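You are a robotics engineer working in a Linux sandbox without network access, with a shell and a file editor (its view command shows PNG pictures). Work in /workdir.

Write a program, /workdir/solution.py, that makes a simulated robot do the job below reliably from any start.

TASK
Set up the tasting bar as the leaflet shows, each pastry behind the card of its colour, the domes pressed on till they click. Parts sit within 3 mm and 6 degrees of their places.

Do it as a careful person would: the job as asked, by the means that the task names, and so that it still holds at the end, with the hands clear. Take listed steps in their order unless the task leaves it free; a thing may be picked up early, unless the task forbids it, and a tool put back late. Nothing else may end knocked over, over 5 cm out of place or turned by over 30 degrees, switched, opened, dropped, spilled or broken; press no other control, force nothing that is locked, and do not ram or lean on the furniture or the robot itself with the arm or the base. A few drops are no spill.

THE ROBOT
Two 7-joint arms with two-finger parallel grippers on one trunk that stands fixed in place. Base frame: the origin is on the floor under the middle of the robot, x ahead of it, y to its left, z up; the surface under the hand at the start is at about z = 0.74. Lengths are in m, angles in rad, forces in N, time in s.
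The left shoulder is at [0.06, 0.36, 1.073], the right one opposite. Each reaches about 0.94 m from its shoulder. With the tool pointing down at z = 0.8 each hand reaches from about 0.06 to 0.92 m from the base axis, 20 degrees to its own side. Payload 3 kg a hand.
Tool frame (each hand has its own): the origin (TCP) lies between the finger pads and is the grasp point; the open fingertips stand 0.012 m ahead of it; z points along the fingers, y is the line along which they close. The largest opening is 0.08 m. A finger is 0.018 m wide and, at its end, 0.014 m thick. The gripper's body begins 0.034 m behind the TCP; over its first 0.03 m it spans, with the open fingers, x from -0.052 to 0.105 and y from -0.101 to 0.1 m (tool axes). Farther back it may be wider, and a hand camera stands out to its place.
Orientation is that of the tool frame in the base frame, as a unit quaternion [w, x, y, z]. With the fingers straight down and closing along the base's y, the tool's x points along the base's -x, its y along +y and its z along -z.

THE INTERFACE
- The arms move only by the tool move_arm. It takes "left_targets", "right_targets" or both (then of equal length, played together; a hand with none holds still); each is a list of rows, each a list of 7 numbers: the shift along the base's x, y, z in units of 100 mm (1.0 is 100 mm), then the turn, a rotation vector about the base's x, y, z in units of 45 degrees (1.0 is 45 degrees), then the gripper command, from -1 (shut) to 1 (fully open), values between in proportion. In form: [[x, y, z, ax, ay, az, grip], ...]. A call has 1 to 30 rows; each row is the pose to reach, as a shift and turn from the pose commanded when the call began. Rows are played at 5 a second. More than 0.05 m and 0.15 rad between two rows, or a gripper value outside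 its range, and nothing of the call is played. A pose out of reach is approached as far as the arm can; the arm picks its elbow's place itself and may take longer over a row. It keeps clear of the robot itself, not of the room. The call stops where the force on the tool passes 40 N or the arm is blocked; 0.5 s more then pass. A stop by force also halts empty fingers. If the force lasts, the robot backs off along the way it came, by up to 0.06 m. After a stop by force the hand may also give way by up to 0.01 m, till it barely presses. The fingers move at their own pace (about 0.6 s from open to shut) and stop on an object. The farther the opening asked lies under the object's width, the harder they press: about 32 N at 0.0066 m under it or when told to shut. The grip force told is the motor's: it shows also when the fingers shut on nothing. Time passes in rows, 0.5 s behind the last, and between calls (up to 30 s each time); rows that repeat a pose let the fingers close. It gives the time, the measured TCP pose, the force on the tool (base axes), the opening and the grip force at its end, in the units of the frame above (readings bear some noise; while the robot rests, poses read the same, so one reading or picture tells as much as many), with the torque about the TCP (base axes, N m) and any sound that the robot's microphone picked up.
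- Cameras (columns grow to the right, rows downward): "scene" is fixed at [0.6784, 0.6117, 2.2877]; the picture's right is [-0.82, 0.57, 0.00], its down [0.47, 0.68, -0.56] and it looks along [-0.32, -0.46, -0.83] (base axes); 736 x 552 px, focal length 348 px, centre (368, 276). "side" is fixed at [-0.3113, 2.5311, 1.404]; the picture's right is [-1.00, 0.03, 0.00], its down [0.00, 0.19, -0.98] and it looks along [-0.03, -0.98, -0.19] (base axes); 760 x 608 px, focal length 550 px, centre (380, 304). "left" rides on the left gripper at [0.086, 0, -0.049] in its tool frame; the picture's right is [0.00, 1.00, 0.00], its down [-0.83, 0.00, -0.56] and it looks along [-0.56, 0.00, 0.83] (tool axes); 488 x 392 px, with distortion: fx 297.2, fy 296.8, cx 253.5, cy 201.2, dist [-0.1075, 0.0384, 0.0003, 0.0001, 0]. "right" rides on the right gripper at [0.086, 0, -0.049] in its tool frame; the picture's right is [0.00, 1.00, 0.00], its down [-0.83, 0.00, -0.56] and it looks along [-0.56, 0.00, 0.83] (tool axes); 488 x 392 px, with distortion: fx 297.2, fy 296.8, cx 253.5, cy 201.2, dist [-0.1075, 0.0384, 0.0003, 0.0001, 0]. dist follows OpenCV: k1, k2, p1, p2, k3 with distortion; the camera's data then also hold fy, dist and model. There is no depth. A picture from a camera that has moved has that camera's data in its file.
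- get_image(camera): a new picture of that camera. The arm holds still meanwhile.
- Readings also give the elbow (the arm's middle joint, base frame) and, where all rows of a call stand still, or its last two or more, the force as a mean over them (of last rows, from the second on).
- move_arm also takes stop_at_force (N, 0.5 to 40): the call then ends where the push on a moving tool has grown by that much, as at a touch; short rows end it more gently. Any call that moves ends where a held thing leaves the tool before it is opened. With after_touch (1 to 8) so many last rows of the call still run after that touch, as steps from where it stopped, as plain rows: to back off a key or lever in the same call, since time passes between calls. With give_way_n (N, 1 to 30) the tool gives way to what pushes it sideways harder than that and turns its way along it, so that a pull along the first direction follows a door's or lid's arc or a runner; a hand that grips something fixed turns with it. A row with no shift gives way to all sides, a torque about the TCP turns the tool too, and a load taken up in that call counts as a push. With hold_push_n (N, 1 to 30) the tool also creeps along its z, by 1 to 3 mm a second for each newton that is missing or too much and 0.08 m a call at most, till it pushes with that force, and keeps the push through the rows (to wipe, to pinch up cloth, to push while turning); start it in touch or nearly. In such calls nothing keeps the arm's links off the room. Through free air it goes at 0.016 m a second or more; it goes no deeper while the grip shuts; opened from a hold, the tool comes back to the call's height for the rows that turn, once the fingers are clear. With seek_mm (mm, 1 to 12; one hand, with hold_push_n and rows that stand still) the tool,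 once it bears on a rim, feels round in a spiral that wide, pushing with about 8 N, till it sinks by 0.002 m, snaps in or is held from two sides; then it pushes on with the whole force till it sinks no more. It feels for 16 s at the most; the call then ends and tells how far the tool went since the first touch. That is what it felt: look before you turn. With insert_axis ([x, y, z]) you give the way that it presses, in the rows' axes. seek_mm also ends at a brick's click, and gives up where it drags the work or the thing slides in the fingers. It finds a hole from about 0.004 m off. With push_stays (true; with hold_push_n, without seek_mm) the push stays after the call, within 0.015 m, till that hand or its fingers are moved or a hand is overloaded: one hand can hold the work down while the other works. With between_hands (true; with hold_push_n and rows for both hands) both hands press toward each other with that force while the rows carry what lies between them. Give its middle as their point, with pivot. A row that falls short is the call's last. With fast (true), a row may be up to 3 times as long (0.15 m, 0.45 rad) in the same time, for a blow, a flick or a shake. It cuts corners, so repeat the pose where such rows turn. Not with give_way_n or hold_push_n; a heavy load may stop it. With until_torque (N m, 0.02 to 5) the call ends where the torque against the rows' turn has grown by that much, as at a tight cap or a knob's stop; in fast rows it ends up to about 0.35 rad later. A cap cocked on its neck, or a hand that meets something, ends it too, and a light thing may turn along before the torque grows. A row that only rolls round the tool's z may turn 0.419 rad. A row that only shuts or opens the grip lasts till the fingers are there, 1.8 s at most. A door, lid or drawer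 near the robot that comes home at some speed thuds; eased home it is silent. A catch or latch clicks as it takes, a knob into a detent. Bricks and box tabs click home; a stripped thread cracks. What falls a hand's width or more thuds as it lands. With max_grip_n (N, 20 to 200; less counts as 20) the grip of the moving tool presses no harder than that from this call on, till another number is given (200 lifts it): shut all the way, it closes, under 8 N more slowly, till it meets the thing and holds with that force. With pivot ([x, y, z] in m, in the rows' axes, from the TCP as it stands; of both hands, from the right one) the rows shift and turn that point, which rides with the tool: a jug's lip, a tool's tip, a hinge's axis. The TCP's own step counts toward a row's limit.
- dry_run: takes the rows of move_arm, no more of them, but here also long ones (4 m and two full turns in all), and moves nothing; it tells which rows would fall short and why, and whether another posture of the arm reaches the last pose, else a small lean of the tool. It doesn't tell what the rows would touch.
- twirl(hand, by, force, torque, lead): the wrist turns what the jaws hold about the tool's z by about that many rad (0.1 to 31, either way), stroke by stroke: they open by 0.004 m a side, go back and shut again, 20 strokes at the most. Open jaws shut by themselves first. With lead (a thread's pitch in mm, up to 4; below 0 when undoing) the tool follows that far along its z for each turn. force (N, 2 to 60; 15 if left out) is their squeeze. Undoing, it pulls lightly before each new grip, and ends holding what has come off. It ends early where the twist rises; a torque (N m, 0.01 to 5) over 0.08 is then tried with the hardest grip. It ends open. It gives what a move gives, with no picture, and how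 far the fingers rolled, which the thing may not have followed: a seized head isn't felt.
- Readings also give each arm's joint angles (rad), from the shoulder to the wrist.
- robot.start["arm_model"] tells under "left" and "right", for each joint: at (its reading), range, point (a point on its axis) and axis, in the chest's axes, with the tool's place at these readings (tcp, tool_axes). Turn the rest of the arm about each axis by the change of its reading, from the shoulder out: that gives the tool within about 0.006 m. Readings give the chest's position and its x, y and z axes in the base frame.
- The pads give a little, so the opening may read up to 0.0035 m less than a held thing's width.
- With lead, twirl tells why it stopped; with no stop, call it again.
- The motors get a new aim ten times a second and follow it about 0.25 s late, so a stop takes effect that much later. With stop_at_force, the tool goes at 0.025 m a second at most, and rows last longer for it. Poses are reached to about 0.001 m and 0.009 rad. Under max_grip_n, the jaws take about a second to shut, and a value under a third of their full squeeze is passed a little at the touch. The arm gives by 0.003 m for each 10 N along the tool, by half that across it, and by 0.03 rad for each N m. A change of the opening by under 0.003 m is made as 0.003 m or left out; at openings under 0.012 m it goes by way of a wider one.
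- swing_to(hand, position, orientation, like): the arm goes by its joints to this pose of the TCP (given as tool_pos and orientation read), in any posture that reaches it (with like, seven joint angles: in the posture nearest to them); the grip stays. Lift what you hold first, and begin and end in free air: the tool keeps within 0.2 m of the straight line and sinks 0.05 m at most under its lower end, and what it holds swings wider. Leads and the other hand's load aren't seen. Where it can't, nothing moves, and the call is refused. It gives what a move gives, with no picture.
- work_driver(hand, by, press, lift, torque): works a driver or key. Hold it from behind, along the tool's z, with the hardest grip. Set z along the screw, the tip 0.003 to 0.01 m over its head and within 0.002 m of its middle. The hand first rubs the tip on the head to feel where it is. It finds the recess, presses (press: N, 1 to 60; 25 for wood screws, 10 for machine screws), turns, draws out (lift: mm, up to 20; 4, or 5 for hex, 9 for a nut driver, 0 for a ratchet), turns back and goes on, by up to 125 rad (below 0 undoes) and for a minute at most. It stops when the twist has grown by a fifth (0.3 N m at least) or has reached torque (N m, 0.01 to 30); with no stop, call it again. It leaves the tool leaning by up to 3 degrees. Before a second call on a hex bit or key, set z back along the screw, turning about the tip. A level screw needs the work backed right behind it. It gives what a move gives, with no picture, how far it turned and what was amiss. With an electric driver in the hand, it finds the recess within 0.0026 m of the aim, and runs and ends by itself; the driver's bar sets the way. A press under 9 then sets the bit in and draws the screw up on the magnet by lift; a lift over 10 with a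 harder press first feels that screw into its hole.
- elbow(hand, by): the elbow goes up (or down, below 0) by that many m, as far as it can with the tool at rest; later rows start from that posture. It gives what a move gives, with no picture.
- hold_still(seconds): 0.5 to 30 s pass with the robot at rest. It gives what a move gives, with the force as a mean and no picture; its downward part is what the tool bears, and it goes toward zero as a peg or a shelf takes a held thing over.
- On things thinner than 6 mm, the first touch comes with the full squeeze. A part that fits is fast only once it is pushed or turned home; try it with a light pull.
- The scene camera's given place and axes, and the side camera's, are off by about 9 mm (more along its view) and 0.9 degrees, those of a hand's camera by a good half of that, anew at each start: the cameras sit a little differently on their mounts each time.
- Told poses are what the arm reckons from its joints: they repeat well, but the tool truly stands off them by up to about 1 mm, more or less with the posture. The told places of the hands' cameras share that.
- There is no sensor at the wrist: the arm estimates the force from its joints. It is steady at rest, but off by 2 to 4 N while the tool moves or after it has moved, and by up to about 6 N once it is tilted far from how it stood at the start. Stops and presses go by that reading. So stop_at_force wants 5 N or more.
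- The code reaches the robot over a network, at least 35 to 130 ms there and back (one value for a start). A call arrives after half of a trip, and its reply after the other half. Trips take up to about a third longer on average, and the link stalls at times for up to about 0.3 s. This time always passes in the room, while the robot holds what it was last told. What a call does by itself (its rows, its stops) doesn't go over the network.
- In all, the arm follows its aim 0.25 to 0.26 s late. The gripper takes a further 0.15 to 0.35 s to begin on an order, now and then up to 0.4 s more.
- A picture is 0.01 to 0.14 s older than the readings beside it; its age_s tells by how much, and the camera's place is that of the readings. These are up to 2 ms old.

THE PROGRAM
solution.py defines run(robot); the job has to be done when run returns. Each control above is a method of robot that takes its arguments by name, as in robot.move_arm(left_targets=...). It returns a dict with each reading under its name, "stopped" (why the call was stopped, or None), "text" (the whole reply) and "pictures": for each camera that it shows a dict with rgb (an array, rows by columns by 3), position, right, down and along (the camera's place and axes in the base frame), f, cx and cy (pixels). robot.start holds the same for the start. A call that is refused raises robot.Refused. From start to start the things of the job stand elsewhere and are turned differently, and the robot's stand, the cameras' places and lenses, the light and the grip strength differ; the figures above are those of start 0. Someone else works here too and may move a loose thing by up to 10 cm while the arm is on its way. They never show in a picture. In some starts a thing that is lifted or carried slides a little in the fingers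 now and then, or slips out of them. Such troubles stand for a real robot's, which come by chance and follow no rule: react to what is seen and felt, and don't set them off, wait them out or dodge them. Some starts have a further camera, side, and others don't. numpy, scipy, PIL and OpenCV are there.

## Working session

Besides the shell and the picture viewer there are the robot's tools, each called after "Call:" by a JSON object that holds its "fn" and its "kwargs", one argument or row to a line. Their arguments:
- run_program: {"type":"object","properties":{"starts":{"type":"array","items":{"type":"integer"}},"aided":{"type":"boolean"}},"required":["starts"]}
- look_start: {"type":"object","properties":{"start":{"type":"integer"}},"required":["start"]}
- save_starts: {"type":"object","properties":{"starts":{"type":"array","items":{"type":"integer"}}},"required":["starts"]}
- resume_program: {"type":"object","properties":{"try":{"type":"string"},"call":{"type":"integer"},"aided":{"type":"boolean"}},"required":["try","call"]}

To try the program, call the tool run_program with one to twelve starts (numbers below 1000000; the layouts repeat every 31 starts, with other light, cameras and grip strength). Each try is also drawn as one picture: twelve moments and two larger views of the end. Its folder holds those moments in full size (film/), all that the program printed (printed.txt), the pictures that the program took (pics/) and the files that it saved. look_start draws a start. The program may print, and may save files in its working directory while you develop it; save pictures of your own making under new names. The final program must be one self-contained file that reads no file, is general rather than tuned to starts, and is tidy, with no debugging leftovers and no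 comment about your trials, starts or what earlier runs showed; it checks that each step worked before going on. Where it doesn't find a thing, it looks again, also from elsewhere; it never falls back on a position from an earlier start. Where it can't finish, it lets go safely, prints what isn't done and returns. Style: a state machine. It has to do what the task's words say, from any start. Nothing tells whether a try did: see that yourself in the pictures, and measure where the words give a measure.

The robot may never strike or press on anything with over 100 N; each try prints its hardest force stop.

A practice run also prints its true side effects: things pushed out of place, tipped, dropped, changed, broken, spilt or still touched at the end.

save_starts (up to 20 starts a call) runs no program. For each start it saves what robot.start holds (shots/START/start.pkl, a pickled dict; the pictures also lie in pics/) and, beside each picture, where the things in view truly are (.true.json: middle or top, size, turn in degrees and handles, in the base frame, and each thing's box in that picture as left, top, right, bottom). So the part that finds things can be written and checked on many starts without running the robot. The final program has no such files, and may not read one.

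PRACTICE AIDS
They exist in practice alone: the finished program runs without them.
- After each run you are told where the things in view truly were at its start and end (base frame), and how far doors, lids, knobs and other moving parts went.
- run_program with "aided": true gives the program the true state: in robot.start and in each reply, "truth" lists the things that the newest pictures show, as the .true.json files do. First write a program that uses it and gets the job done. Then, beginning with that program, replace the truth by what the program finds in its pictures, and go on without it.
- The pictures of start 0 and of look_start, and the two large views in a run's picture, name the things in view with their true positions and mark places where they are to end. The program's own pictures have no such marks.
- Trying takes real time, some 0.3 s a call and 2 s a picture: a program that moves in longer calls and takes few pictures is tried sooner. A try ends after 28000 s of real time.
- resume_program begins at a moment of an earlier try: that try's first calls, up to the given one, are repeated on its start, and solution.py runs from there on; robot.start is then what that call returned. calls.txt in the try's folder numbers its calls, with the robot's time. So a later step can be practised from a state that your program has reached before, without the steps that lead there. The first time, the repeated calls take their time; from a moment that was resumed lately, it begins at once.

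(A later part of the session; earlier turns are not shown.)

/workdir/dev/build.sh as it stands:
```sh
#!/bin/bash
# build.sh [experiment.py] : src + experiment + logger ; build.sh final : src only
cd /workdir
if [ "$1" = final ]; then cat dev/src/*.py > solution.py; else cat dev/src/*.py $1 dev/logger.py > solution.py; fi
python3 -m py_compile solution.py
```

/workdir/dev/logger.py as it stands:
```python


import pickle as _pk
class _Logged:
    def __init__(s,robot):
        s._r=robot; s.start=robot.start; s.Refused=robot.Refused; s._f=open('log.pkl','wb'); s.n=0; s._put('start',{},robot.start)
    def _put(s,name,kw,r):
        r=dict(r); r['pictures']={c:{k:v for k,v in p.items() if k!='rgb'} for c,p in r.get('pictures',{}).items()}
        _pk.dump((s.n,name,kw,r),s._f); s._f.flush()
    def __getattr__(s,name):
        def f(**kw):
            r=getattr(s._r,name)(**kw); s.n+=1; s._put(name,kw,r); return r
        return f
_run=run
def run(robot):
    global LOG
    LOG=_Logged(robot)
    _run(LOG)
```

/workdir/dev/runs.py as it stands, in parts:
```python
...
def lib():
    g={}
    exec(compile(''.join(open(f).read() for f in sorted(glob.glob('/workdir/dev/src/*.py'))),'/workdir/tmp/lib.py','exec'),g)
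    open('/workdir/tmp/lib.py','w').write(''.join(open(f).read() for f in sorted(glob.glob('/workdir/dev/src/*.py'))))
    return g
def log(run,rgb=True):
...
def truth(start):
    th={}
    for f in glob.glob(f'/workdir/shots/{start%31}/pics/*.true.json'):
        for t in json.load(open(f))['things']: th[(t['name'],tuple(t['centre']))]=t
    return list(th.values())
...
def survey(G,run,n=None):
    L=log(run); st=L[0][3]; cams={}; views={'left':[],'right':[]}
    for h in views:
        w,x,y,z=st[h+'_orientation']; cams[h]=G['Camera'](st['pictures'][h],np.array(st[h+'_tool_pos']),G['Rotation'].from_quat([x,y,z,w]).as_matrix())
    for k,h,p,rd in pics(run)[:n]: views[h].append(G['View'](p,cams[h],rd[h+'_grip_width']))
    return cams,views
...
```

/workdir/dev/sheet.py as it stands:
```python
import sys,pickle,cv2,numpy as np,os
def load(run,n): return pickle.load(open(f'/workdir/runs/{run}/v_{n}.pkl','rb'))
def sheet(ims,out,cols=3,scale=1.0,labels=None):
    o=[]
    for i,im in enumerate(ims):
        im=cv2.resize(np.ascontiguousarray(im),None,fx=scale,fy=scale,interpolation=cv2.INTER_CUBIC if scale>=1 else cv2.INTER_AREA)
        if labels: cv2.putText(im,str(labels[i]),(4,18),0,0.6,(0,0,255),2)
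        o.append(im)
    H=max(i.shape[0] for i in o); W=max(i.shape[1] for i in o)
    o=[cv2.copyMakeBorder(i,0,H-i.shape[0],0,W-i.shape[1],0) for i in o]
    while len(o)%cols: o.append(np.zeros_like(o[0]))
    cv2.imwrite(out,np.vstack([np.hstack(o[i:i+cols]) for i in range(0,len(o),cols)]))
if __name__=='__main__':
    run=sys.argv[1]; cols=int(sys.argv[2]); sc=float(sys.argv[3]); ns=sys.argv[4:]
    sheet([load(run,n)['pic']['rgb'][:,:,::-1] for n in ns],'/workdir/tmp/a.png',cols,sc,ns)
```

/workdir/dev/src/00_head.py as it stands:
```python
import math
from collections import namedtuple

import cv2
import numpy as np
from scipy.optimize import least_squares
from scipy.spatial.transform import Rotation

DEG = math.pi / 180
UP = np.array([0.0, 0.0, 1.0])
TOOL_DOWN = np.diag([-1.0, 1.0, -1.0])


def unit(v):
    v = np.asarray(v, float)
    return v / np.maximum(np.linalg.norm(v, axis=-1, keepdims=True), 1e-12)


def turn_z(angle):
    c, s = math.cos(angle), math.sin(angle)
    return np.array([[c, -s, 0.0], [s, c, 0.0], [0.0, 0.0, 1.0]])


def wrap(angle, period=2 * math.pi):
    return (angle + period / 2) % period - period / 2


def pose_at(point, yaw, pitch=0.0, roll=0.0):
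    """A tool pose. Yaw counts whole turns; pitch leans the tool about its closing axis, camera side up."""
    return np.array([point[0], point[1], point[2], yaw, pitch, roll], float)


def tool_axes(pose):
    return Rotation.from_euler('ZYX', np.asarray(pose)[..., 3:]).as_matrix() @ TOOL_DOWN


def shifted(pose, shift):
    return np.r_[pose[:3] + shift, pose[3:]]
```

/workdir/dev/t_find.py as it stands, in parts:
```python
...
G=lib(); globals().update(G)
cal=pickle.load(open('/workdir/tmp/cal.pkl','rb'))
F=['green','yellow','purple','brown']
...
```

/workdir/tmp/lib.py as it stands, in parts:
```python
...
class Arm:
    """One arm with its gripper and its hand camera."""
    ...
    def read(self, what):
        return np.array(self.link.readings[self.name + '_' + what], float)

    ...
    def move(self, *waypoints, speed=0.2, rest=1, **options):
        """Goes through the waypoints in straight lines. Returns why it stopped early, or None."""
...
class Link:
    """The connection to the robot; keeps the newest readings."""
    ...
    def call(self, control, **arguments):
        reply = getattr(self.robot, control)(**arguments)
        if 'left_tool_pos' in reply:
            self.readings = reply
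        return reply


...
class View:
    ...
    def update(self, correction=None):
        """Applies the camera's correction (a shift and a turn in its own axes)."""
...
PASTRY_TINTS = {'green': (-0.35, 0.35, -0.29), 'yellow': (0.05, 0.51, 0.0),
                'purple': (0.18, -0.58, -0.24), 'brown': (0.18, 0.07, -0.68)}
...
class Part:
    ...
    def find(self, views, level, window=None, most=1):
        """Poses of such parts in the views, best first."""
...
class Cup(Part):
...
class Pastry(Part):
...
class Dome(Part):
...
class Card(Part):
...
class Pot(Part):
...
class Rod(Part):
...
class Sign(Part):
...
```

View /workdir/start0/pics/000_scene.png

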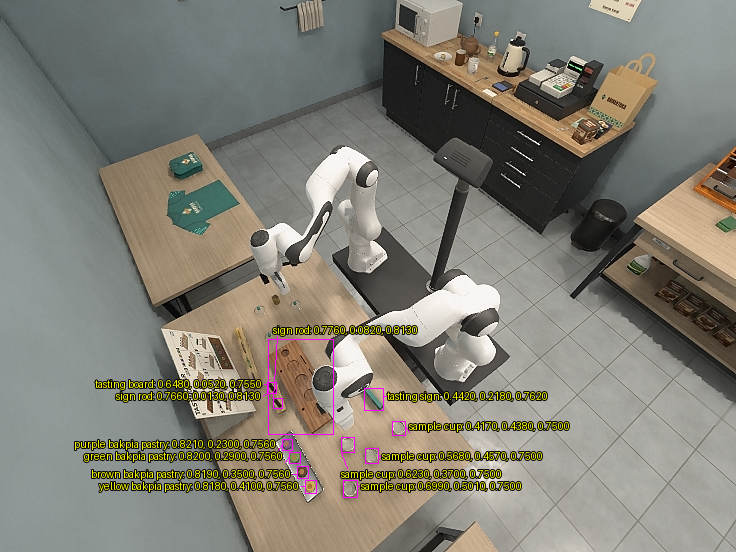

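```bash
cd /workdir && python3 dev/runs.py 006_start0 3 0.85 && cat dev/geo.py && python3 -c "
import sys; sys.path.insert(0,'dev')
from runs import *
for t in truth(0): print(t)
"
```

```text
import sys; sys.path.insert(0,'/workdir/dev')
from sheet import *
exec(open('/workdir/dev/src/00_head.py').read()+open('/workdir/dev/src/10_view.py').read())
def rz(a): c,s=np.cos(a),np.sin(a); return np.array([[c,-s,0],[s,c,0],[0,0,1]])
def line(a,b,n,k):
    t=np.linspace(0,1,k)[:,None]; a=np.array(a);b=np.array(b); return a+(b-a)*t,np.tile(n,(k,1)).astype(float),np.tile(unit(b-a),(k,1))
def circ(c,r,k):
    a=np.arange(k)*2*np.pi/k; n=np.c_[np.cos(a),np.sin(a),0*a]; return np.array(c)+r*n,n,np.c_[-np.sin(a),np.cos(a),0*a]
G0=dict(L=200,W=72.5,u0=-145,du=78,wv=0,wr=26.6,wz=1,pu=165,pr=17.6,hu=100,hv=54.5,hr=5,hz=1,sv=-52.5,sl=25.6,sw=2,sz=1)
def model(g):
    o=[]
    L,W=g['L'],g['W']
    o+=[(*line((-L+5,W,0),(L-5,W,0),(0,1,0),60),0),(*line((-L+5,-W,0),(L-5,-W,0),(0,-1,0),60),0),(*line((L,-W+5,0),(L,W-5,0),(1,0,0),30),0),(*line((-L,-W+5,0),(-L,W-5,0),(-1,0,0),30),0)]
    for i in range(4):
        u=g['u0']+i*g['du']; o.append((*circ((u,g['wv'],-g['wz']),g['wr'],32),1))
        sv,sl,sw,sz=g['sv'],g['sl'],g['sw'],-g['sz']
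        for s in (-1,1):
            o.append((*line((u-sl+3,sv+s*sw,sz),(u+sl-3,sv+s*sw,sz),(0,s,0),8),2)); o.append((*line((u+s*sl,sv-.5,sz),(u+s*sl,sv+.5,sz),(s,0,0),2),3))
    o.append((*circ((g['pu'],g['wv'],-g['wz']),g['pr'],24),1))
    for s in (-1,1): o.append((*circ((s*g['hu'],g['hv'],-g['hz']),g['hr'],12),4))
    return np.vstack([a[0] for a in o])/1000,np.vstack([a[1] for a in o]),np.vstack([a[2] for a in o]),np.concatenate([[a[3]]*len(a[0]) for a in o])
def edges(v,P,N,T,img,sign,rng):
    uv=v.project(P); t=unit(v.project(P+T*1e-4)-uv); n=np.c_[-t[:,1],t[:,0]]; n*=np.sign(((v.project(P+N*1e-4)-uv)*n).sum(1))[:,None]
    s=np.arange(-rng-1,rng+1.01,0.5); q=uv[:,None]+s[None,:,None]*n[:,None]
    prof=sum(sample(img,q+k*t[:,None]) for k in(-1,0,1))/3
    d=sign*(prof[:,2:]-prof[:,:-2]); i=np.argmax(d[:,1:-1],1)+1; r=np.arange(len(i))
    a,b,c=d[r,i-1],d[r,i],d[r,i+1]; off=s[i+1]+0.5*np.clip(0.5*(a-c)/np.minimum(a-2*b+c,-1e-9),-1,1)
    ok=v.sees(uv,rng+2)&(b>=a)&(b>=c)
    return uv+off[:,None]*n,n,b,ok
def fit(views,hands,X,B,g,free,rngs=(12,5,2.5,2),kinds=(0,1,2,3,4),perview=False):
    for rng in rngs:
        P,N,T,K=model(g); obs=[]
        for v,h in zip(views,hands):
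            v.set_mount(X[h]); R=rz(B[3]); Pw=P@R.T+B[:3]; Nw=N@R.T; Tw=T@R.T
            e0=edges(v,Pw,Nw,Tw,v.warm,-1,rng); e1=edges(v,Pw,Nw,Tw,v.light,1,rng)
            toc=unit(v.place-Pw); f=(toc*Nw).sum(1)
            k0=(K==0)&(f<-0.02)&e0[3]&(e0[2]>0.06); k1=(K>0)&e1[3]&(e1[2]>0.06)&(abs(f)<toc[:,2])&(rng<6)&np.isin(K,kinds)
            idx=np.r_[np.where(k0)[0],np.where(k1)[0]]
            obs.append((idx,np.r_[e0[0][k0],e1[0][k1]],np.r_[e0[1][k0],e1[1][k1]]))
        hs=sorted(X); fr=free if rng<4 else []
        def unpack(x):
            return {h:x[6*i:6*i+6] for i,h in enumerate(hs)},x[6*len(hs):6*len(hs)+4],{**g,**{k:x[6*len(hs)+4+i]*1000 for i,k in enumerate(fr)}}
        def res(x,cat=True):
            X,B,gg=unpack(x); Pw=model(gg)[0]@rz(B[3]).T+B[:3]; o=[]
            for v,h,(idx,uv,n) in zip(views,hands,obs):
                v.set_mount(X[h]); o.append(((v.project(Pw[idx])-uv)*n).sum(1))
            return np.concatenate(o) if cat else o
        x=np.r_[np.concatenate([X[h] for h in hs]),B,[g[k]/1000 for k in fr]]
        x=least_squares(res,x,loss='cauchy',f_scale=rng/4,x_scale=0.01).x; X,B,g=unpack(x)
    e=res(x,False); KK=np.concatenate([K[o[0]] for o in obs]); ee=np.concatenate(e)
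    print('kinds',[(k,int((KK==k).sum()),round(float(np.median(ee[KK==k])),2),round(float(np.median(abs(ee[KK==k]))),2)) for k in range(5) if (KK==k).any()])
    print('views',[round(float(np.median(abs(a))),2) for a in e])
    for h in X: print(h,np.round(X[h][:3]*1000,2),np.round(np.degrees(X[h][3:]),3))
    print(np.round(B[:3],4),np.degrees(B[3]),{k:round(float(g[k]),2) for k in free})
    return X,B,g
if __name__=='__main__':
    X=pickle.load(open('/workdir/tmp/X0.pkl','rb'))
    ns=['L%02d'%i for i in range(8)]+['R%02d'%i for i in range(5)]+['F8']
    views=[View(load('004_start0',n)['pic'],np.zeros(6)) for n in ns]; hands=[n[0].replace('F','R') for n in ns]
    B=np.array([.648,.052,.77,-np.pi/2])
    X1,B1,g=fit(views,hands,X,B,G0,list(G0))
    pickle.dump(X1,open('/workdir/tmp/X1.pkl','wb'))
    fit(views[:8],hands[:8],{'L':X['L']},B,g,[]); fit(views[8:],hands[8:],{'R':X['R']},B,g,[])
    for v,h in zip(views,hands):
        pass
def rect(v,O,ex,ey,nx,ny,res,grid=10,sc=None):
    gx,gy=np.meshgrid((np.arange(nx)-nx//2)*res,-(np.arange(ny)-ny//2)*res)
    P=np.array(O)+gx[...,None]*np.array(ex)+gy[...,None]*np.array(ey); uv=v.project(P).astype(np.float32)
    im=cv2.remap(v.rgb,uv[...,0],uv[...,1],cv2.INTER_CUBIC)[:,:,::-1].copy()
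    k=grid/1000/res
    for i in range(-40,41):
        x=int(round(nx//2+i*k)); y=int(round(ny//2-i*k))
        if i%2==0: cv2.putText(im,str(i*grid),(x-10,12),0,.35,(0,0,255)); cv2.putText(im,str(i*grid),(0,y+4),0,.35,(0,0,255))
        for j in range(-40,41): cv2.circle(im,(x,int(round(ny//2-j*k))),1 if i and j else 2,(0,0,255),-1)
    return im
def tri(obs):
    A=np.zeros((3,3));b=np.zeros(3)
    for v,uv in obs:
        d=v.rays([uv])[0]; M=np.eye(3)-np.outer(d,d); A+=M;b+=M@v.place
    p=np.linalg.solve(A,b); return np.round(p,4),[float(np.round(np.linalg.norm(v.project(p)-uv),1)) for v,uv in obs]
def side(v,c,nx,ny,res,grid=5):
    d=np.array(c)-v.place; d[2]=0; d=unit(d); return rect(v,c,[d[1],-d[0],0],[0,0,1],nx,ny,res,grid)
{'name': 'tasting board', 'centre': [0.648, 0.052, 0.755], 'size': [0.4, 0.145, 0.03], 'yaw': -90.0, 'tilt': 0, 'foot_top_z': [0.74, 0.77], 'box': [-4, 65, 231, 184]}
{'name': 'sample cup', 'centre': [0.699, 0.501, 0.75], 'size': [0.052, 0.052, 0.02], 'yaw': 54.0, 'tilt': 0, 'foot_top_z': [0.74, 0.76], 'box': [383, 141, 425, 179]}
{'name': 'green bakpia pastry', 'centre': [0.82, 0.29, 0.756], 'size': [0.04, 0.04, 0.024], 'yaw': 91.0, 'tilt': 0, 'foot_top_z': [0.744, 0.768], 'box': [244, 217, 269, 242]}
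{'name': 'green flavour card', 'centre': [0.804, -0.166, 0.768], 'size': [0.05, 0.003, 0.036], 'yaw': -97.0, 'tilt': 0, 'foot_top_z': [0.75, 0.786]}
{'name': 'sample cup', 'centre': [0.568, 0.457, 0.75], 'size': [0.052, 0.052, 0.02], 'yaw': -9.0, 'tilt': 0, 'foot_top_z': [0.74, 0.76], 'box': [372, 35, 424, 86]}
{'name': 'yellow bakpia pastry', 'centre': [0.818, 0.41, 0.756], 'size': [0.04, 0.04, 0.024], 'yaw': 91.0, 'tilt': 0, 'foot_top_z': [0.744, 0.768], 'box': [318, 216, 344, 241]}
{'name': 'yellow flavour card', 'centre': [0.784, -0.325, 0.768], 'size': [0.05, 0.003, 0.036], 'yaw': -97.0, 'tilt': 0, 'foot_top_z': [0.75, 0.786]}
{'name': 'sample cup', 'centre': [0.623, 0.37, 0.75], 'size': [0.052, 0.052, 0.02], 'yaw': 118.0, 'tilt': 0, 'foot_top_z': [0.74, 0.76], 'box': [299, 82, 343, 127]}
{'name': 'purple bakpia pastry', 'centre': [0.821, 0.23, 0.756], 'size': [0.04, 0.04, 0.024], 'yaw': 91.0, 'tilt': 0, 'foot_top_z': [0.744, 0.768], 'box': [207, 218, 231, 243]}
{'name': 'purple flavour card', 'centre': [0.814, -0.087, 0.768], 'size': [0.05, 0.003, 0.036], 'yaw': -97.0, 'tilt': 0, 'foot_top_z': [0.75, 0.786], 'box': [5, 226, 44, 241]}
{'name': 'sample cup', 'centre': [0.417, 0.438, 0.75], 'size': [0.052, 0.052, 0.02], 'yaw': 79.0, 'tilt': 0, 'foot_top_z': [0.74, 0.76]}
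{'name': 'brown bakpia pastry', 'centre': [0.819, 0.35, 0.756], 'size': [0.04, 0.04, 0.024], 'yaw': 91.0, 'tilt': 0, 'foot_top_z': [0.744, 0.768], 'box': [282, 217, 306, 242]}
{'name': 'brown flavour card', 'centre': [0.794, -0.246, 0.768], 'size': [0.05, 0.003, 0.036], 'yaw': -97.0, 'tilt': 0, 'foot_top_z': [0.75, 0.786]}
{'name': 'sign rod', 'centre': [0.776, 0.082, 0.813], 'size': [0.016, 0.016, 0.131], 'yaw': 82.0, 'tilt': 0, 'foot_top_z': [0.748, 0.879], 'box': [84, 206, 126, 269]}
{'name': 'sign rod', 'centre': [0.766, 0.013, 0.813], 'size': [0.016, 0.016, 0.131], 'yaw': 82.0, 'tilt': 0, 'foot_top_z': [0.748, 0.879], 'box': [28, 201, 81, 263]}
{'name': 'tasting sign', 'centre': [0.442, 0.218, 0.762], 'size': [0.24, 0.018, 0.045], 'yaw': -84.0, 'tilt': 0, 'foot_top_z': [0.74, 0.785]}
```

View /workdir/tmp/a.png

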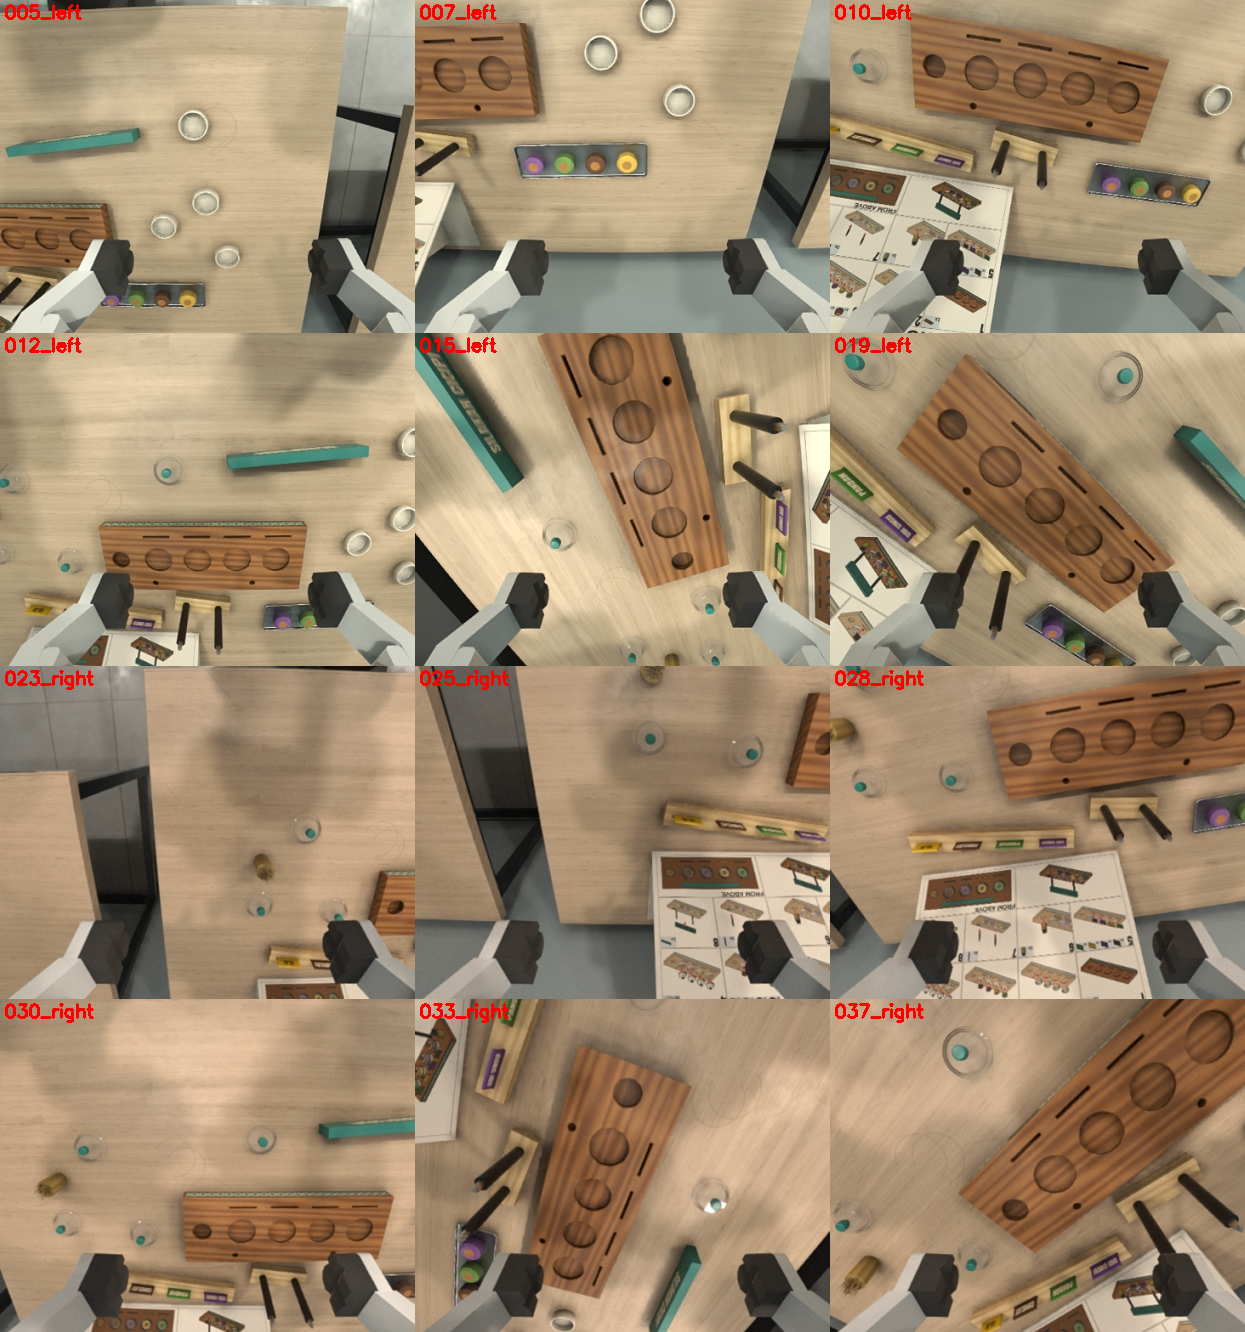

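```bash
cd /workdir && cat > tmp/q.py <<'E'
import sys,time; sys.path.insert(0,'/workdir/dev')
from runs import *
G=lib(); globals().update(G)
cal=pickle.load(open('/workdir/tmp/cal.pkl','rb'))
s=0; cams,views=survey(G,'006_start0')
for h in views:
    cams[h].correction=cal[s,h][0]; print(h,np.round(cal[s,h][0],4),np.round(cal[s,h][1],4))
    for v in views[h]: v.update()
vs=views['left']+views['right']
for k,n in [(Dome(),4),(Pot(),1),(Cup(),4),(Rod(),2),(Sign(),1)]+[(Card(f),1) for f in PASTRY_TINTS]+[(Pastry(f),1) for f in PASTRY_TINTS]:
    for sh,p in k.find(vs,.74+k.stands_at,None,n)[:n]: print(k,round(sh,2),np.round(p[:3],4),round(p[3]/DEG,1))
E
python3 tmp/q.py; python3 -c "
import sys; sys.path.insert(0,'dev')
from runs import *
L=log('006_start0',False); print(L[1][3]['text']); print(L[1][3].keys())
"
```

```text
left [-0.0032  0.0027 -0.0119  0.0001  0.0007  0.0039] [0.6491 0.0522 0.7395 4.7154 0.     0.    ]
right [-0.0045  0.0013  0.0011  0.0052 -0.0022 -0.0014] [0.6502 0.0526 0.7405 4.7141 0.     0.    ]
dome 0.51 [ 0.4859 -0.3185  0.74  ] 0.0
dome 0.46 [ 0.6696 -0.2344  0.74  ] 0.0
dome 0.42 [ 0.6502 -0.3956  0.74  ] 0.0
dome 0.39 [0.4318 0.3346 0.74  ] 0.0
toothpick pot 0.71 [ 0.5562 -0.3967  0.74  ] 0.0
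cup 1.0 [0.417  0.4382 0.74  ] 0.0
cup 1.0 [0.6227 0.3701 0.74  ] 0.0
cup 0.98 [0.5677 0.4571 0.74  ] 0.0
cup 0.97 [0.6996 0.5005 0.74  ] 0.0
rod 0.85 [0.767  0.0127 0.748 ] 0.0
rod 0.82 [0.7769 0.0822 0.748 ] 0.0
sign 0.69 [0.4429 0.2187 0.74  ] 95.9
green card 1.0 [ 0.8051 -0.1666  0.75  ] 83.4
yellow card 0.81 [ 0.7845 -0.3256  0.75  ] 82.1
purple card 0.96 [ 0.8153 -0.087   0.75  ] 82.9
brown card 0.99 [ 0.795 -0.246  0.75 ] 82.7
green pastry 0.76 [0.8205 0.2896 0.744 ] 0.0
yellow pastry 0.77 [0.8185 0.4095 0.744 ] 0.0
purple pastry 0.65 [0.8223 0.2298 0.744 ] 0.0
brown pastry 0.81 [0.8194 0.3494 0.744 ] 0.0
t: 2.4
left_tool_pos: [0.4195, 0.4804, 1.1204]
left_orientation: [-0.13, -0.002, 0.992, 0.001]
left_ft_force: [-0.7, 0.2, -0.3]
left_moment: [0.01, -0.02, 0.04]
left_grip_width: 0.08
left_grasp_force: 0.1
left_joint angles: [-0.124, -0.396, -0.141, 2.313, -0.119, 1.477, -0.216]
left_elbow: [0.0119, 0.366, 1.396]
right_tool_pos: [0.5372, -0.2624, 1.0789]
right_orientation: [0.001, 0.0, 1.0, 0.001]
right_ft_force: [0.3, 0.0, 0.1]
right_moment: [0.1, 0.22, 0.12]
right_grip_width: 0.08
right_grasp_force: 0.0
right_joint angles: [0.11, -0.187, 0.087, 2.26, 0.019, 1.066, 0.187]
right_elbow: [0.081, -0.3501, 1.399]
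left joints allow a turn about the tool's z of: [4.538, -2.443]
chest position: [-0.0002, 0.0, 1.0731]
chest axes: [[1.0, 0.0001, 0.0001], [-0.0001, 1.0, 0.0], [-0.0001, 0.0, 1.0]]
dict_keys(['stopped', 'text', 't', 'left_tool_pos', 'left_orientation', 'left_ft_force', 'left_moment', 'left_grip_width', 'left_grasp_force', 'left_joint angles', 'left_elbow', 'right_tool_pos', 'right_orientation', 'right_ft_force', 'right_moment', 'right_grip_width', 'right_grasp_force', 'right_joint angles', 'right_elbow', "left joints allow a turn about the tool's z of", 'chest position', 'chest axes', 'pictures'])
```

```bash
cd /workdir && cat > dev/exp_common.py <<'E'
def say(a,tag=''):
    r=a.link.readings
    txt=[l for l in r['text'].split('\n') if not (l.startswith(('left','right','chest','t:')))]
    print(tag,'t%.1f'%r['t'],np.round(a.read('tool_pos'),4),'F',a.read('ft_force'),'w',a.read('grip_width'),'g',a.read('grasp_force'),txt)
def rel(a,shifts,**o):
    g=float(np.clip(a.asked_opening/0.04-1,-1,1))
    return a.link.call('move_arm',**{a.name+'_targets':[[*[float(x)*10 for x in s],0,0,0,g] for s in shifts]},**o)['stopped']
def grip(a,w,n=3,**o):
    a.asked_opening=w; rel(a,[(0,0,0)]*n,**o)
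def down(a,d,step=0.001,**o):
    n=int(round(d/step)); return rel(a,[(0,0,-step*(i+1)) for i in range(n)],**o)
def up(a,d,step=0.01):
    n=math.ceil(d/step); return rel(a,[(0,0,d*(i+1)/n) for i in range(n)])
def pic(a): return a.link.call('get_image',camera=a.name)
def goto(a,p,yaw,pitch=0,H=0.95):
    c=a.pose
    a.move(pose_at((c[0],c[1],max(H,c[2])),*c[3:]),pose_at((p[0],p[1],H),yaw*DEG,pitch*DEG),pose_at(p,yaw*DEG,pitch*DEG),rest=2)
    a.move(pose_at(p,yaw*DEG,pitch*DEG),rest=1)
E
cat > tmp/e1.py <<'E'
def run(robot):
    link=Link(robot); L,R=Arm(link,'left'),Arm(link,'right')
    R.move(pose_at((0.42,-0.48,1.12),0,15*DEG))
    a=L
    goto(a,(0.52,0.34,0.768),0); say(a,'above table')
    down(a,0.025,stop_at_force=5); say(a,'touch open'); rel(a,[(0,0,0)]*3); say(a,'still')
    up(a,0.02); say(a,'up20'); grip(a,0); say(a,'shut')
    down(a,0.028,stop_at_force=5); say(a,'touch shut'); rel(a,[(0,0,0)]*3); say(a,'still')
    up(a,0.02); say(a,'up20')
    goto(a,(0.6485,0.197,0.782),0); say(a,'over well')
    down(a,0.03,stop_at_force=5); say(a,'well floor');  rel(a,[(0,0,0)]*3); say(a,'still'); up(a,0.04)
    grip(a,0.08)
    goto(a,(0.568,0.457,0.763),0); say(a,'at cup'); pic(a)
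    grip(a,0,6,max_grip_n=20); say(a,'cup held'); pic(a)
    goto(a,(0.6485,0.197,0.80),90); say(a,'cup over well'); pic(a)
    down(a,0.028,stop_at_force=5); say(a,'cup seated'); rel(a,[(0,0,0)]*3); say(a,'still'); pic(a)
    grip(a,0.07); say(a,'open'); up(a,0.05); pic(a)
    goto(a,(0.820,0.290,0.766),90); say(a,'at pastry'); pic(a)
    for w in (0.046,0.040,0.037,0.034):
        grip(a,w); say(a,'pastry %.3f'%w)
    pic(a); up(a,0.05); say(a,'lifted'); pic(a)
    goto(a,(0.6485,0.197,0.81),90); say(a,'over cup'); pic(a)
    down(a,0.028,stop_at_force=5); say(a,'pastry down'); pic(a)
    grip(a,0.06); say(a,'open'); up(a,0.05); pic(a)
    goto(a,(0.55,0.25,1.0),0); pic(a)
E
cat dev/exp_common.py tmp/e1.py > tmp/e.py && dev/build.sh tmp/e.py
```

```text
(no output)
```

Call:
{"fn": "run_program", "kwargs": {
  "starts": [0]
}}

```text
start 0: the program ran to its end; ended at 94 s after 53 calls; force stops 0; side effects: none; picture: runs/008_start0/film.png
truly, at the start (base frame, m): tasting board middle [0.648, 0.052, 0.755], turned -90.0 degrees; sample cup middle [0.699, 0.501, 0.75], turned 54.0 degrees; green bakpia pastry middle [0.82, 0.29, 0.756], turned 91.0 degrees; green flavour card middle [0.804, -0.166, 0.768], turned -97.0 degrees; sample cup middle [0.568, 0.457, 0.75], turned -9.0 degrees; yellow bakpia pastry middle [0.818, 0.41, 0.756], turned 91.0 degrees; yellow flavour card middle [0.784, -0.325, 0.768], turned -97.0 degrees; sample cup middle [0.623, 0.37, 0.75], turned 118.0 degrees; purple bakpia pastry middle [0.821, 0.23, 0.756], turned 91.0 degrees; purple flavour card middle [0.814, -0.087, 0.768], turned -97.0 degrees; sample cup middle [0.417, 0.438, 0.75], turned 79.0 degrees; brown bakpia pastry middle [0.819, 0.35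, 0.756], turned 91.0 degrees; brown flavour card middle [0.794, -0.246, 0.768], turned -97.0 degrees; sign rod middle [0.776, 0.082, 0.813], turned 82.0 degrees; sign rod middle [0.766, 0.013, 0.813], turned 82.0 degrees; tasting sign middle [0.442, 0.218, 0.762], turned -84.0 degrees
truly, at the end (base frame, m): tasting board middle [0.648, 0.052, 0.755], turned -90.0 degrees; sample cup middle [0.699, 0.501, 0.75], turned 54.0 degrees; green bakpia pastry middle [0.649, 0.196, 0.779], turned 91.0 degrees; green flavour card middle [0.804, -0.166, 0.768], turned -97.0 degrees; sample cup middle [0.649, 0.197, 0.772], turned 81.0 degrees; yellow bakpia pastry middle [0.818, 0.41, 0.756], turned 91.0 degrees; yellow flavour card middle [0.784, -0.325, 0.768], turned -97.0 degrees; sample cup middle [0.623, 0.37, 0.75], turned 118.0 degrees; purple bakpia pastry middle [0.821, 0.23, 0.756], turned 91.0 degrees; purple flavour card middle [0.814, -0.087, 0.768], turned -97.0 degrees; sample cup middle [0.417, 0.438, 0.75], turned 79.0 degrees; brown bakpia pastry middle [0.819, 0.35, 0.756], turned 91.0 degrees; brown flavour card middle [0.794, -0.246, 0.768], turned -97.0 degrees; sign rod middle [0.776, 0.082, 0.813], turned 82.0 degrees; sign rod middle [0.766, 0.013, 0.813], turned 82.0 degrees; tasting sign middle [0.442, 0.218, 0.762], turned -84.0 degrees
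shut t15.0 [0.5197 0.3402 0.7724] F [-0.9 -1.5 -1. ] w 0.0 g 24.8 []
touch shut t20.1 [0.5201 0.3401 0.7525] F [-1.1 -1.1 -0.9] w 0.0 g 24.9 ["stopped in row 23 (left hand): the force on the tool changed by as much as was asked; the commanded pose now lies on the row's line, as far along as the tool got"]
still t21.2 [0.5201 0.3401 0.7525] F [-1.1 -1.1 -0.9] w 0.0 g 24.9 []
up20 t22.2 [0.5202 0.3404 0.7719] F [ 0.9  1.2 -1.8] w 0.0 g 25.1 []
over well t27.8 [0.6486 0.1971 0.7823] F [-1.6 -2.1 -0.4] w 0.0 g 25.1 []
well floor t30.9 [0.6481 0.1966 0.7743] F [-0.8 -1.6 -0.1] w 0.0 g 25.0 ["stopped in row 12 (left hand): the force on the tool changed by as much as was asked; the commanded pose now lies on the row's line, as far along as the tool got"]
still t32.0 [0.6482 0.1966 0.7743] F [-0.3 -1.7 -1. ] w 0.0 g 25.1 []
at cup t41.2 [0.5681 0.4569 0.7636] F [-0.5  0.  -1.5] w 0.0796 g 0.0 []
cup held t44.5 [0.568  0.4571 0.7636] F [ 0.   0.9 -0.7] w 0.0503 g 18.4 []
cup over well t52.2 [0.6484 0.1966 0.8008] F [-0.4  0.1 -0.1] w 0.0503 g 18.4 []
cup seated t56.6 [0.6487 0.1969 0.7855] F [-0.1  0.5  0.3] w 0.0503 g 18.4 ["stopped in row 18 (left hand): the force on the tool changed by as much as was asked; the commanded pose now lies on the row's line, as far along as the tool got"]
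still t57.8 [0.6488 0.197  0.7855] F [-0.1  0.3  0.3] w 0.0503 g 18.1 []
open t59.4 [0.6488 0.197  0.7854] F [0.1 0.4 0.2] w 0.0702 g 0.1 []
at pastry t66.3 [0.8195 0.2899 0.7659] F [ 0.3 -0.8  0.9] w 0.0702 g 0.1 []
pastry 0.046 t68.3 [0.8198 0.2907 0.7654] F [ 0.5 -1.9  0.6] w 0.0464 g 0.0 []
pastry 0.040 t69.9 [0.8198 0.2906 0.7654] F [ 0.4 -1.9  0.6] w 0.0402 g 0.0 []
pastry 0.037 t71.0 [0.8199 0.2906 0.7656] F [ 0.7 -1.9  0.9] w 0.0363 g 1.1 ['stopped in row 3 (left hand): the held thing left the tool; the commanded pose is now the measured one']
pastry 0.034 t72.4 [0.8199 0.2905 0.7656] F [ 0.5 -2.   0.6] w 0.0339 g 3.0 ['stopped in row 3 (left hand): the held thing left the tool; the commanded pose is now the measured one']
lifted t74.1 [0.8195 0.2908 0.8155] F [-1.7 -1.7 -1.6] w 0.0339 g 2.5 []
over cup t79.3 [0.6486 0.1967 0.8103] F [-0.3 -0.7 -1.6] w 0.0339 g 2.1 []
pastry down t83.9 [0.6489 0.1968 0.794 ] F [ 1.2 -0.4 -1.6] w 0.0339 g 3.2 ["stopped in row 19 (left hand): the force on the tool changed by as much as was asked; the commanded pose now lies on the row's line, as far along as the tool got"]
open t85.4 [0.6488 0.1968 0.794 ] F [ 1.  -0.4 -1.7] w 0.0601 g 0.0 []
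```

```bash
cd /workdir && head -5 runs/008_start0/printed.txt; python3 dev/runs.py 008_start0 4 0.65
```

```text
above table t6.7 [0.5198 0.3399 0.7678] F [ 0.1 -1.9 -0.9] w 0.08 g 0.1 []
touch open t11.0 [0.5197 0.3403 0.7524] F [-0.9 -0.8 -0.8] w 0.08 g 0.1 ["stopped in row 18 (left hand): the force on the tool changed by as much as was asked; the commanded pose now lies on the row's line, as far along as the tool got"]
still t12.2 [0.5197 0.3402 0.7524] F [-0.9 -0.9 -0.8] w 0.08 g 0.1 []
up20 t13.2 [0.5198 0.3401 0.7723] F [-0.9 -1.5 -1.1] w 0.08 g 0.1 []
shut t15.0 [0.5197 0.3402 0.7724] F [-0.9 -1.5 -1. ] w 0.0 g 24.8 []
```

View /workdir/tmp/a.png

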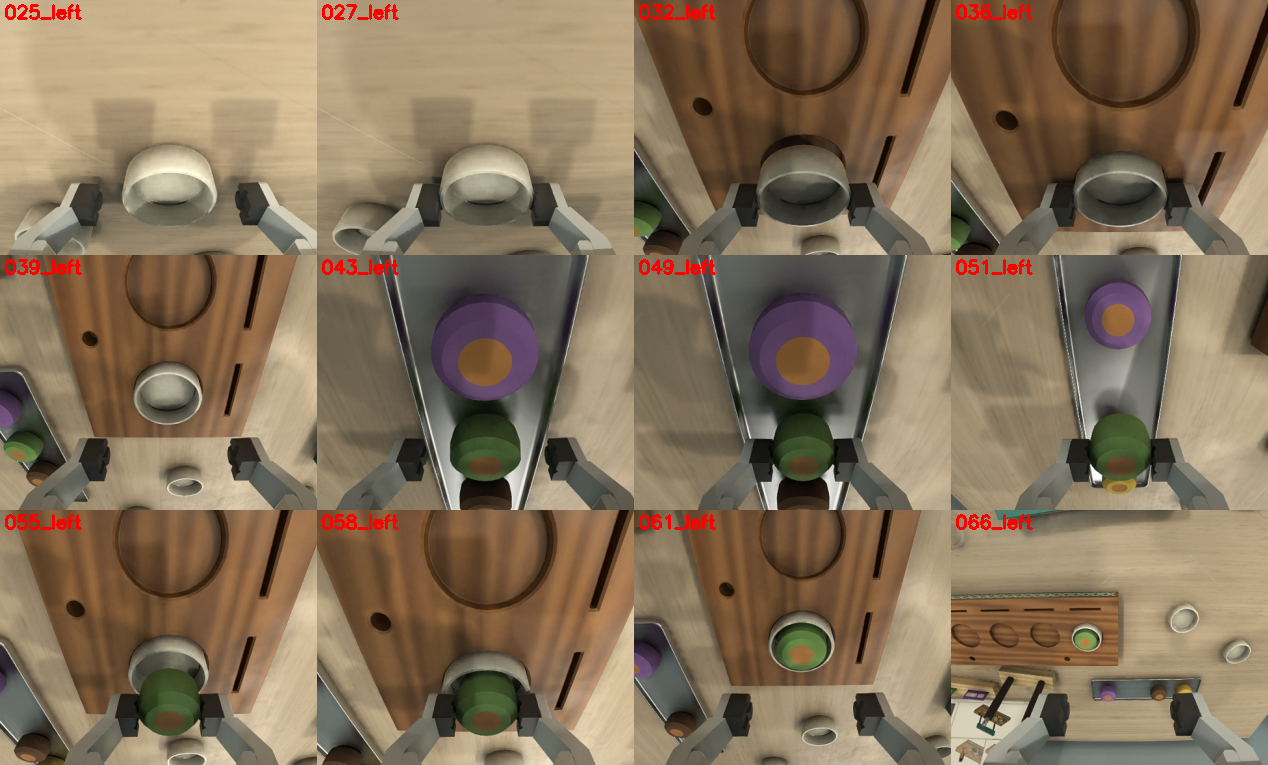

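```bash
cd /workdir
sed -i "s/self.shoulder = .*/self.shoulder = np.array([0.06, 0.36 * self.side, 1.073])/; /start = link.robot.start/d" dev/src/05_arm.py
cat > tmp/e1.py <<'E'
def run(robot):
    link=Link(robot); L,R=Arm(link,'left'),Arm(link,'right')
    L.move(pose_at((0.42,0.48,1.12),0,15*DEG))
    a=R
    goto(a,(0.4859,-0.3185,0.86),0); pic(a)
    goto(a,(0.4859,-0.3185,0.80),0,H=.8); pic(a)
    grip(a,0.0); say(a); down(a,0.02,stop_at_force=5); say(a,'knob top'); up(a,0.01); grip(a,0.04)
    goto(a,(0.4859,-0.3185,0.785),0,H=.8); down(a,0.02,stop_at_force=5); say(a,'dome top w40'); up(a,0.01)
    goto(a,(0.4859,-0.3185,0.781),0,H=.78); pic(a)
    grip(a,0,4); say(a,'dome held'); pic(a)
    goto(a,(0.6485,0.197,0.84),0); say(a,'over cup'); pic(a)
    down(a,0.028,stop_at_force=5); say(a,'dome touch'); pic(a)
    for i in range(9):
        rel(a,[(0,0,-0.001)]*3); say(a,'press %d'%i)
        if a.read('ft_force')[2]>25: break
    pic(a); grip(a,0.04); say(a,'open'); up(a,0.06); pic(a)
    # card
    goto(a,(0.8045,-0.1664,0.83),-7); grip(a,0.0); pic(a)
    down(a,0.028,step=0.001,stop_at_force=5); down(a,0.01,step=0.001,stop_at_force=5); say(a,'card top'); up(a,0.03); grip(a,0.025)
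    goto(a,(0.8045,-0.1664,0.786),-97,H=.86); say(a,'at card'); pic(a)
    grip(a,0,4); say(a,'card held'); pic(a); up(a,0.04); say(a,'up'); pic(a)
    goto(a,(0.596,0.197,0.82),-90); say(a,'over slot'); pic(a)
    down(a,0.029,stop_at_force=5); say(a,'card touch'); pic(a)
    grip(a,0.02); up(a,0.06); pic(a); grip(a,0.06)
    # pot
    goto(a,(0.5562,-0.3967,0.785),0); say(a,'at pot'); pic(a)
    grip(a,0,4); say(a,'pot held'); pic(a)
    goto(a,(0.6485,-0.113,0.825),-90); say(a,'over well'); pic(a)
    down(a,0.029,stop_at_force=5); say(a,'pot touch'); pic(a)
    grip(a,0.05); up(a,0.06); pic(a)
    # rods
    for (x,y),hy in (((0.7665,0.0127),-0.048),((0.7764,0.0822),0.152)):
        goto(a,(x,y,0.865),0); say(a,'at rod'); pic(a)
        grip(a,0,4); say(a,'rod held'); pic(a); up(a,0.04); say(a,'up')
        goto(a,(0.7027,hy,0.897),0,H=0.93); say(a,'over hole'); pic(a)
        down(a,0.029,stop_at_force=5); say(a,'rod touch'); pic(a)
        grip(a,0.05); up(a,0.06); pic(a)
    goto(a,(0.55,-0.1,1.0),0); pic(a)
    goto(a,(0.42,-0.48,1.12),0,15,H=1.0)
    a=L
    goto(a,(0.4423,0.2184,0.778),96); say(a,'at sign'); pic(a)
    grip(a,0,4); say(a,'sign held'); pic(a)
    goto(a,(0.7027,0.052,0.94),90,H=0.98); say(a,'over rods'); pic(a)
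    down(a,0.029,stop_at_force=5); say(a,'sign touch'); pic(a)
    grip(a,0.05); up(a,0.06); pic(a)
    goto(a,(0.55,0.1,1.05),0,H=1.05); pic(a)
E
cat dev/exp_common.py tmp/e1.py > tmp/e.py && dev/build.sh tmp/e.py; tail -3 runs/008_start0/calls.txt
```

```text
51 92.8 s move_arm
52 93.8 s move_arm
53 93.9 s get_image
```

Call:
{"fn": "resume_program", "kwargs": {
  "try": "008_start0",
  "call": 52
}}

```text
start 0: the program ran to its end; ended at 310 s after 130 calls; force stops 2, the hardest at 42 N; side effects: none; picture: runs/009_start0/film.png
truly, at the start (base frame, m): tasting board middle [0.648, 0.052, 0.755], turned -90.0 degrees; sample cup middle [0.699, 0.501, 0.75], turned 54.0 degrees; green bakpia pastry middle [0.82, 0.29, 0.756], turned 91.0 degrees; green flavour card middle [0.804, -0.166, 0.768], turned -97.0 degrees; sample cup middle [0.568, 0.457, 0.75], turned -9.0 degrees; yellow bakpia pastry middle [0.818, 0.41, 0.756], turned 91.0 degrees; yellow flavour card middle [0.784, -0.325, 0.768], turned -97.0 degrees; sample cup middle [0.623, 0.37, 0.75], turned 118.0 degrees; purple bakpia pastry middle [0.821, 0.23, 0.756], turned 91.0 degrees; purple flavour card middle [0.814, -0.087, 0.768], turned -97.0 degrees; sample cup middle [0.417, 0.438, 0.75], turned 79.0 degrees; brown bakpia pastry middle [0.819, 0.35, 0.756], turned 91.0 degrees; brown flavour card middle [0.794, -0.246, 0.768], turned -97.0 degrees; sign rod middle [0.776, 0.082, 0.813], turned 82.0 degrees; sign rod middle [0.766, 0.013, 0.813], turned 82.0 degrees; tasting sign middle [0.442, 0.218, 0.762], turned -84.0 degrees
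truly, at the end (base frame, m): tasting board middle [0.648, 0.052, 0.755], turned -90.0 degrees; sample cup middle [0.699, 0.501, 0.75], turned 54.0 degrees; green bakpia pastry middle [0.649, 0.198, 0.779], turned 92.0 degrees; green flavour card middle [0.804, -0.166, 0.768], turned -98.0 degrees; sample cup middle [0.649, 0.197, 0.772], turned 81.0 degrees; yellow bakpia pastry middle [0.818, 0.41, 0.756], turned 91.0 degrees; yellow flavour card middle [0.784, -0.325, 0.768], turned -97.0 degrees; sample cup middle [0.623, 0.37, 0.75], turned 118.0 degrees; purple bakpia pastry middle [0.821, 0.23, 0.756], turned 91.0 degrees; purple flavour card middle [0.814, -0.087, 0.768], turned -97.0 degrees; sample cup middle [0.417, 0.438, 0.75], turned 79.0 degrees; brown bakpia pastry middle [0.819, 0.35, 0.756], turned 91.0 degrees; brown flavour card middle [0.794, -0.246, 0.768], turned -97.0 degrees; sign rod middle [0.776, 0.082, 0.813], turned 82.0 degrees; sign rod middle [0.703, -0.042, 0.82], turned 83.0 degrees; tasting sign middle [0.702, 0.064, 0.867], turned -90.0 degrees
]
card touch t191.7 [0.5965 0.1971 0.7918] F [-0.4 -1.7  1.9] w 0.0 g 24.6 ['stops so far: 2, the hardest at 42 N']
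at pot t205.0 [ 0.5562 -0.3968  0.7853] F [-0.1  0.2  1. ] w 0.0601 g 0.1 ['stops so far: 2, the hardest at 42 N']
pot held t206.8 [ 0.5561 -0.3968  0.7852] F [0.  0.1 0.6] w 0.0331 g 32.4 ['stops so far: 2, the hardest at 42 N']
over well t214.5 [ 0.6486 -0.1129  0.8248] F [ 0.5 -0.6  1.5] w 0.0331 g 31.5 ['stops so far: 2, the hardest at 42 N']
pot touch t220.3 [ 0.6491 -0.113   0.8014] F [-0.9  0.2  0.3] w 0.0331 g 31.9 ['stops so far: 2, the hardest at 42 N', "stopped in row 26 (right hand): the force on the tool changed by as much as was asked; the commanded pose now lies on the row's line, as far along as the tool got"]
at rod t230.6 [0.7669 0.0122 0.8653] F [0.4 0.5 0.2] w 0.0499 g 0.1 ['stops so far: 2, the hardest at 42 N']
rod held t232.7 [0.767  0.012  0.8651] F [ 0.6 -0.2  0.6] w 0.0148 g 32.0 ['stops so far: 2, the hardest at 42 N']
up t234.3 [0.7667 0.012  0.9051] F [-0.5 -0.9  0.5] w 0.0148 g 32.0 ['stops so far: 2, the hardest at 42 N']
over hole t237.9 [ 0.7028 -0.0478  0.8961] F [-0.2 -0.1  0.3] w 0.0148 g 32.0 ['stops so far: 2, the hardest at 42 N']
rod touch t244.4 [ 0.7033 -0.0482  0.8713] F [0.  0.1 1. ] w 0.0148 g 31.9 ['stops so far: 2, the hardest at 42 N', "stopped in row 29 (right hand): the force on the tool changed by as much as was asked; the commanded pose now lies on the row's line, as far along as the tool got"]
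at rod t251.1 [0.7532 0.0444 0.9423] F [ 0.  -1.8 -0.1] w 0.0499 g 0.0 ['stops so far: 2, the hardest at 42 N']
rod held t253.2 [0.7532 0.0444 0.9424] F [ 0.1 -1.9 -0.2] w 0.0 g 22.2 ['stops so far: 2, the hardest at 42 N']
up t254.7 [0.7515 0.0425 0.9718] F [-0.9 -1.4  0.1] w 0.0 g 22.1 ['stops so far: 2, the hardest at 42 N']
over hole t256.9 [0.7291 0.0858 0.9465] F [-1.4 -0.1  0. ] w 0.0 g 21.9 ['stops so far: 2, the hardest at 42 N']
rod touch t263.4 [0.729  0.0856 0.918 ] F [-0.9 -1.9  0.6] w 0.0 g 22.7 ['stops so far: 2, the hardest at 42 N']
at sign t284.3 [0.4425 0.218  0.7777] F [ 0.7 -0.7  0.9] w 0.08 g 0.1 ['stops so far: 2, the hardest at 42 N']
sign held t288.0 [0.4423 0.2179 0.7779] F [ 0.6 -0.9  0.8] w 0.0179 g 18.9 ['stops so far: 2, the hardest at 42 N']
over rods t293.9 [0.702  0.0522 0.9398] F [ 1.7  0.1 -2.1] w 0.0179 g 18.8 ['stops so far: 2, the hardest at 42 N']
sign touch t300.3 [0.7024 0.0518 0.9108] F [-0.8 -1.1 -2.2] w 0.0179 g 19.3 ['stops so far: 2, the hardest at 42 N']
```

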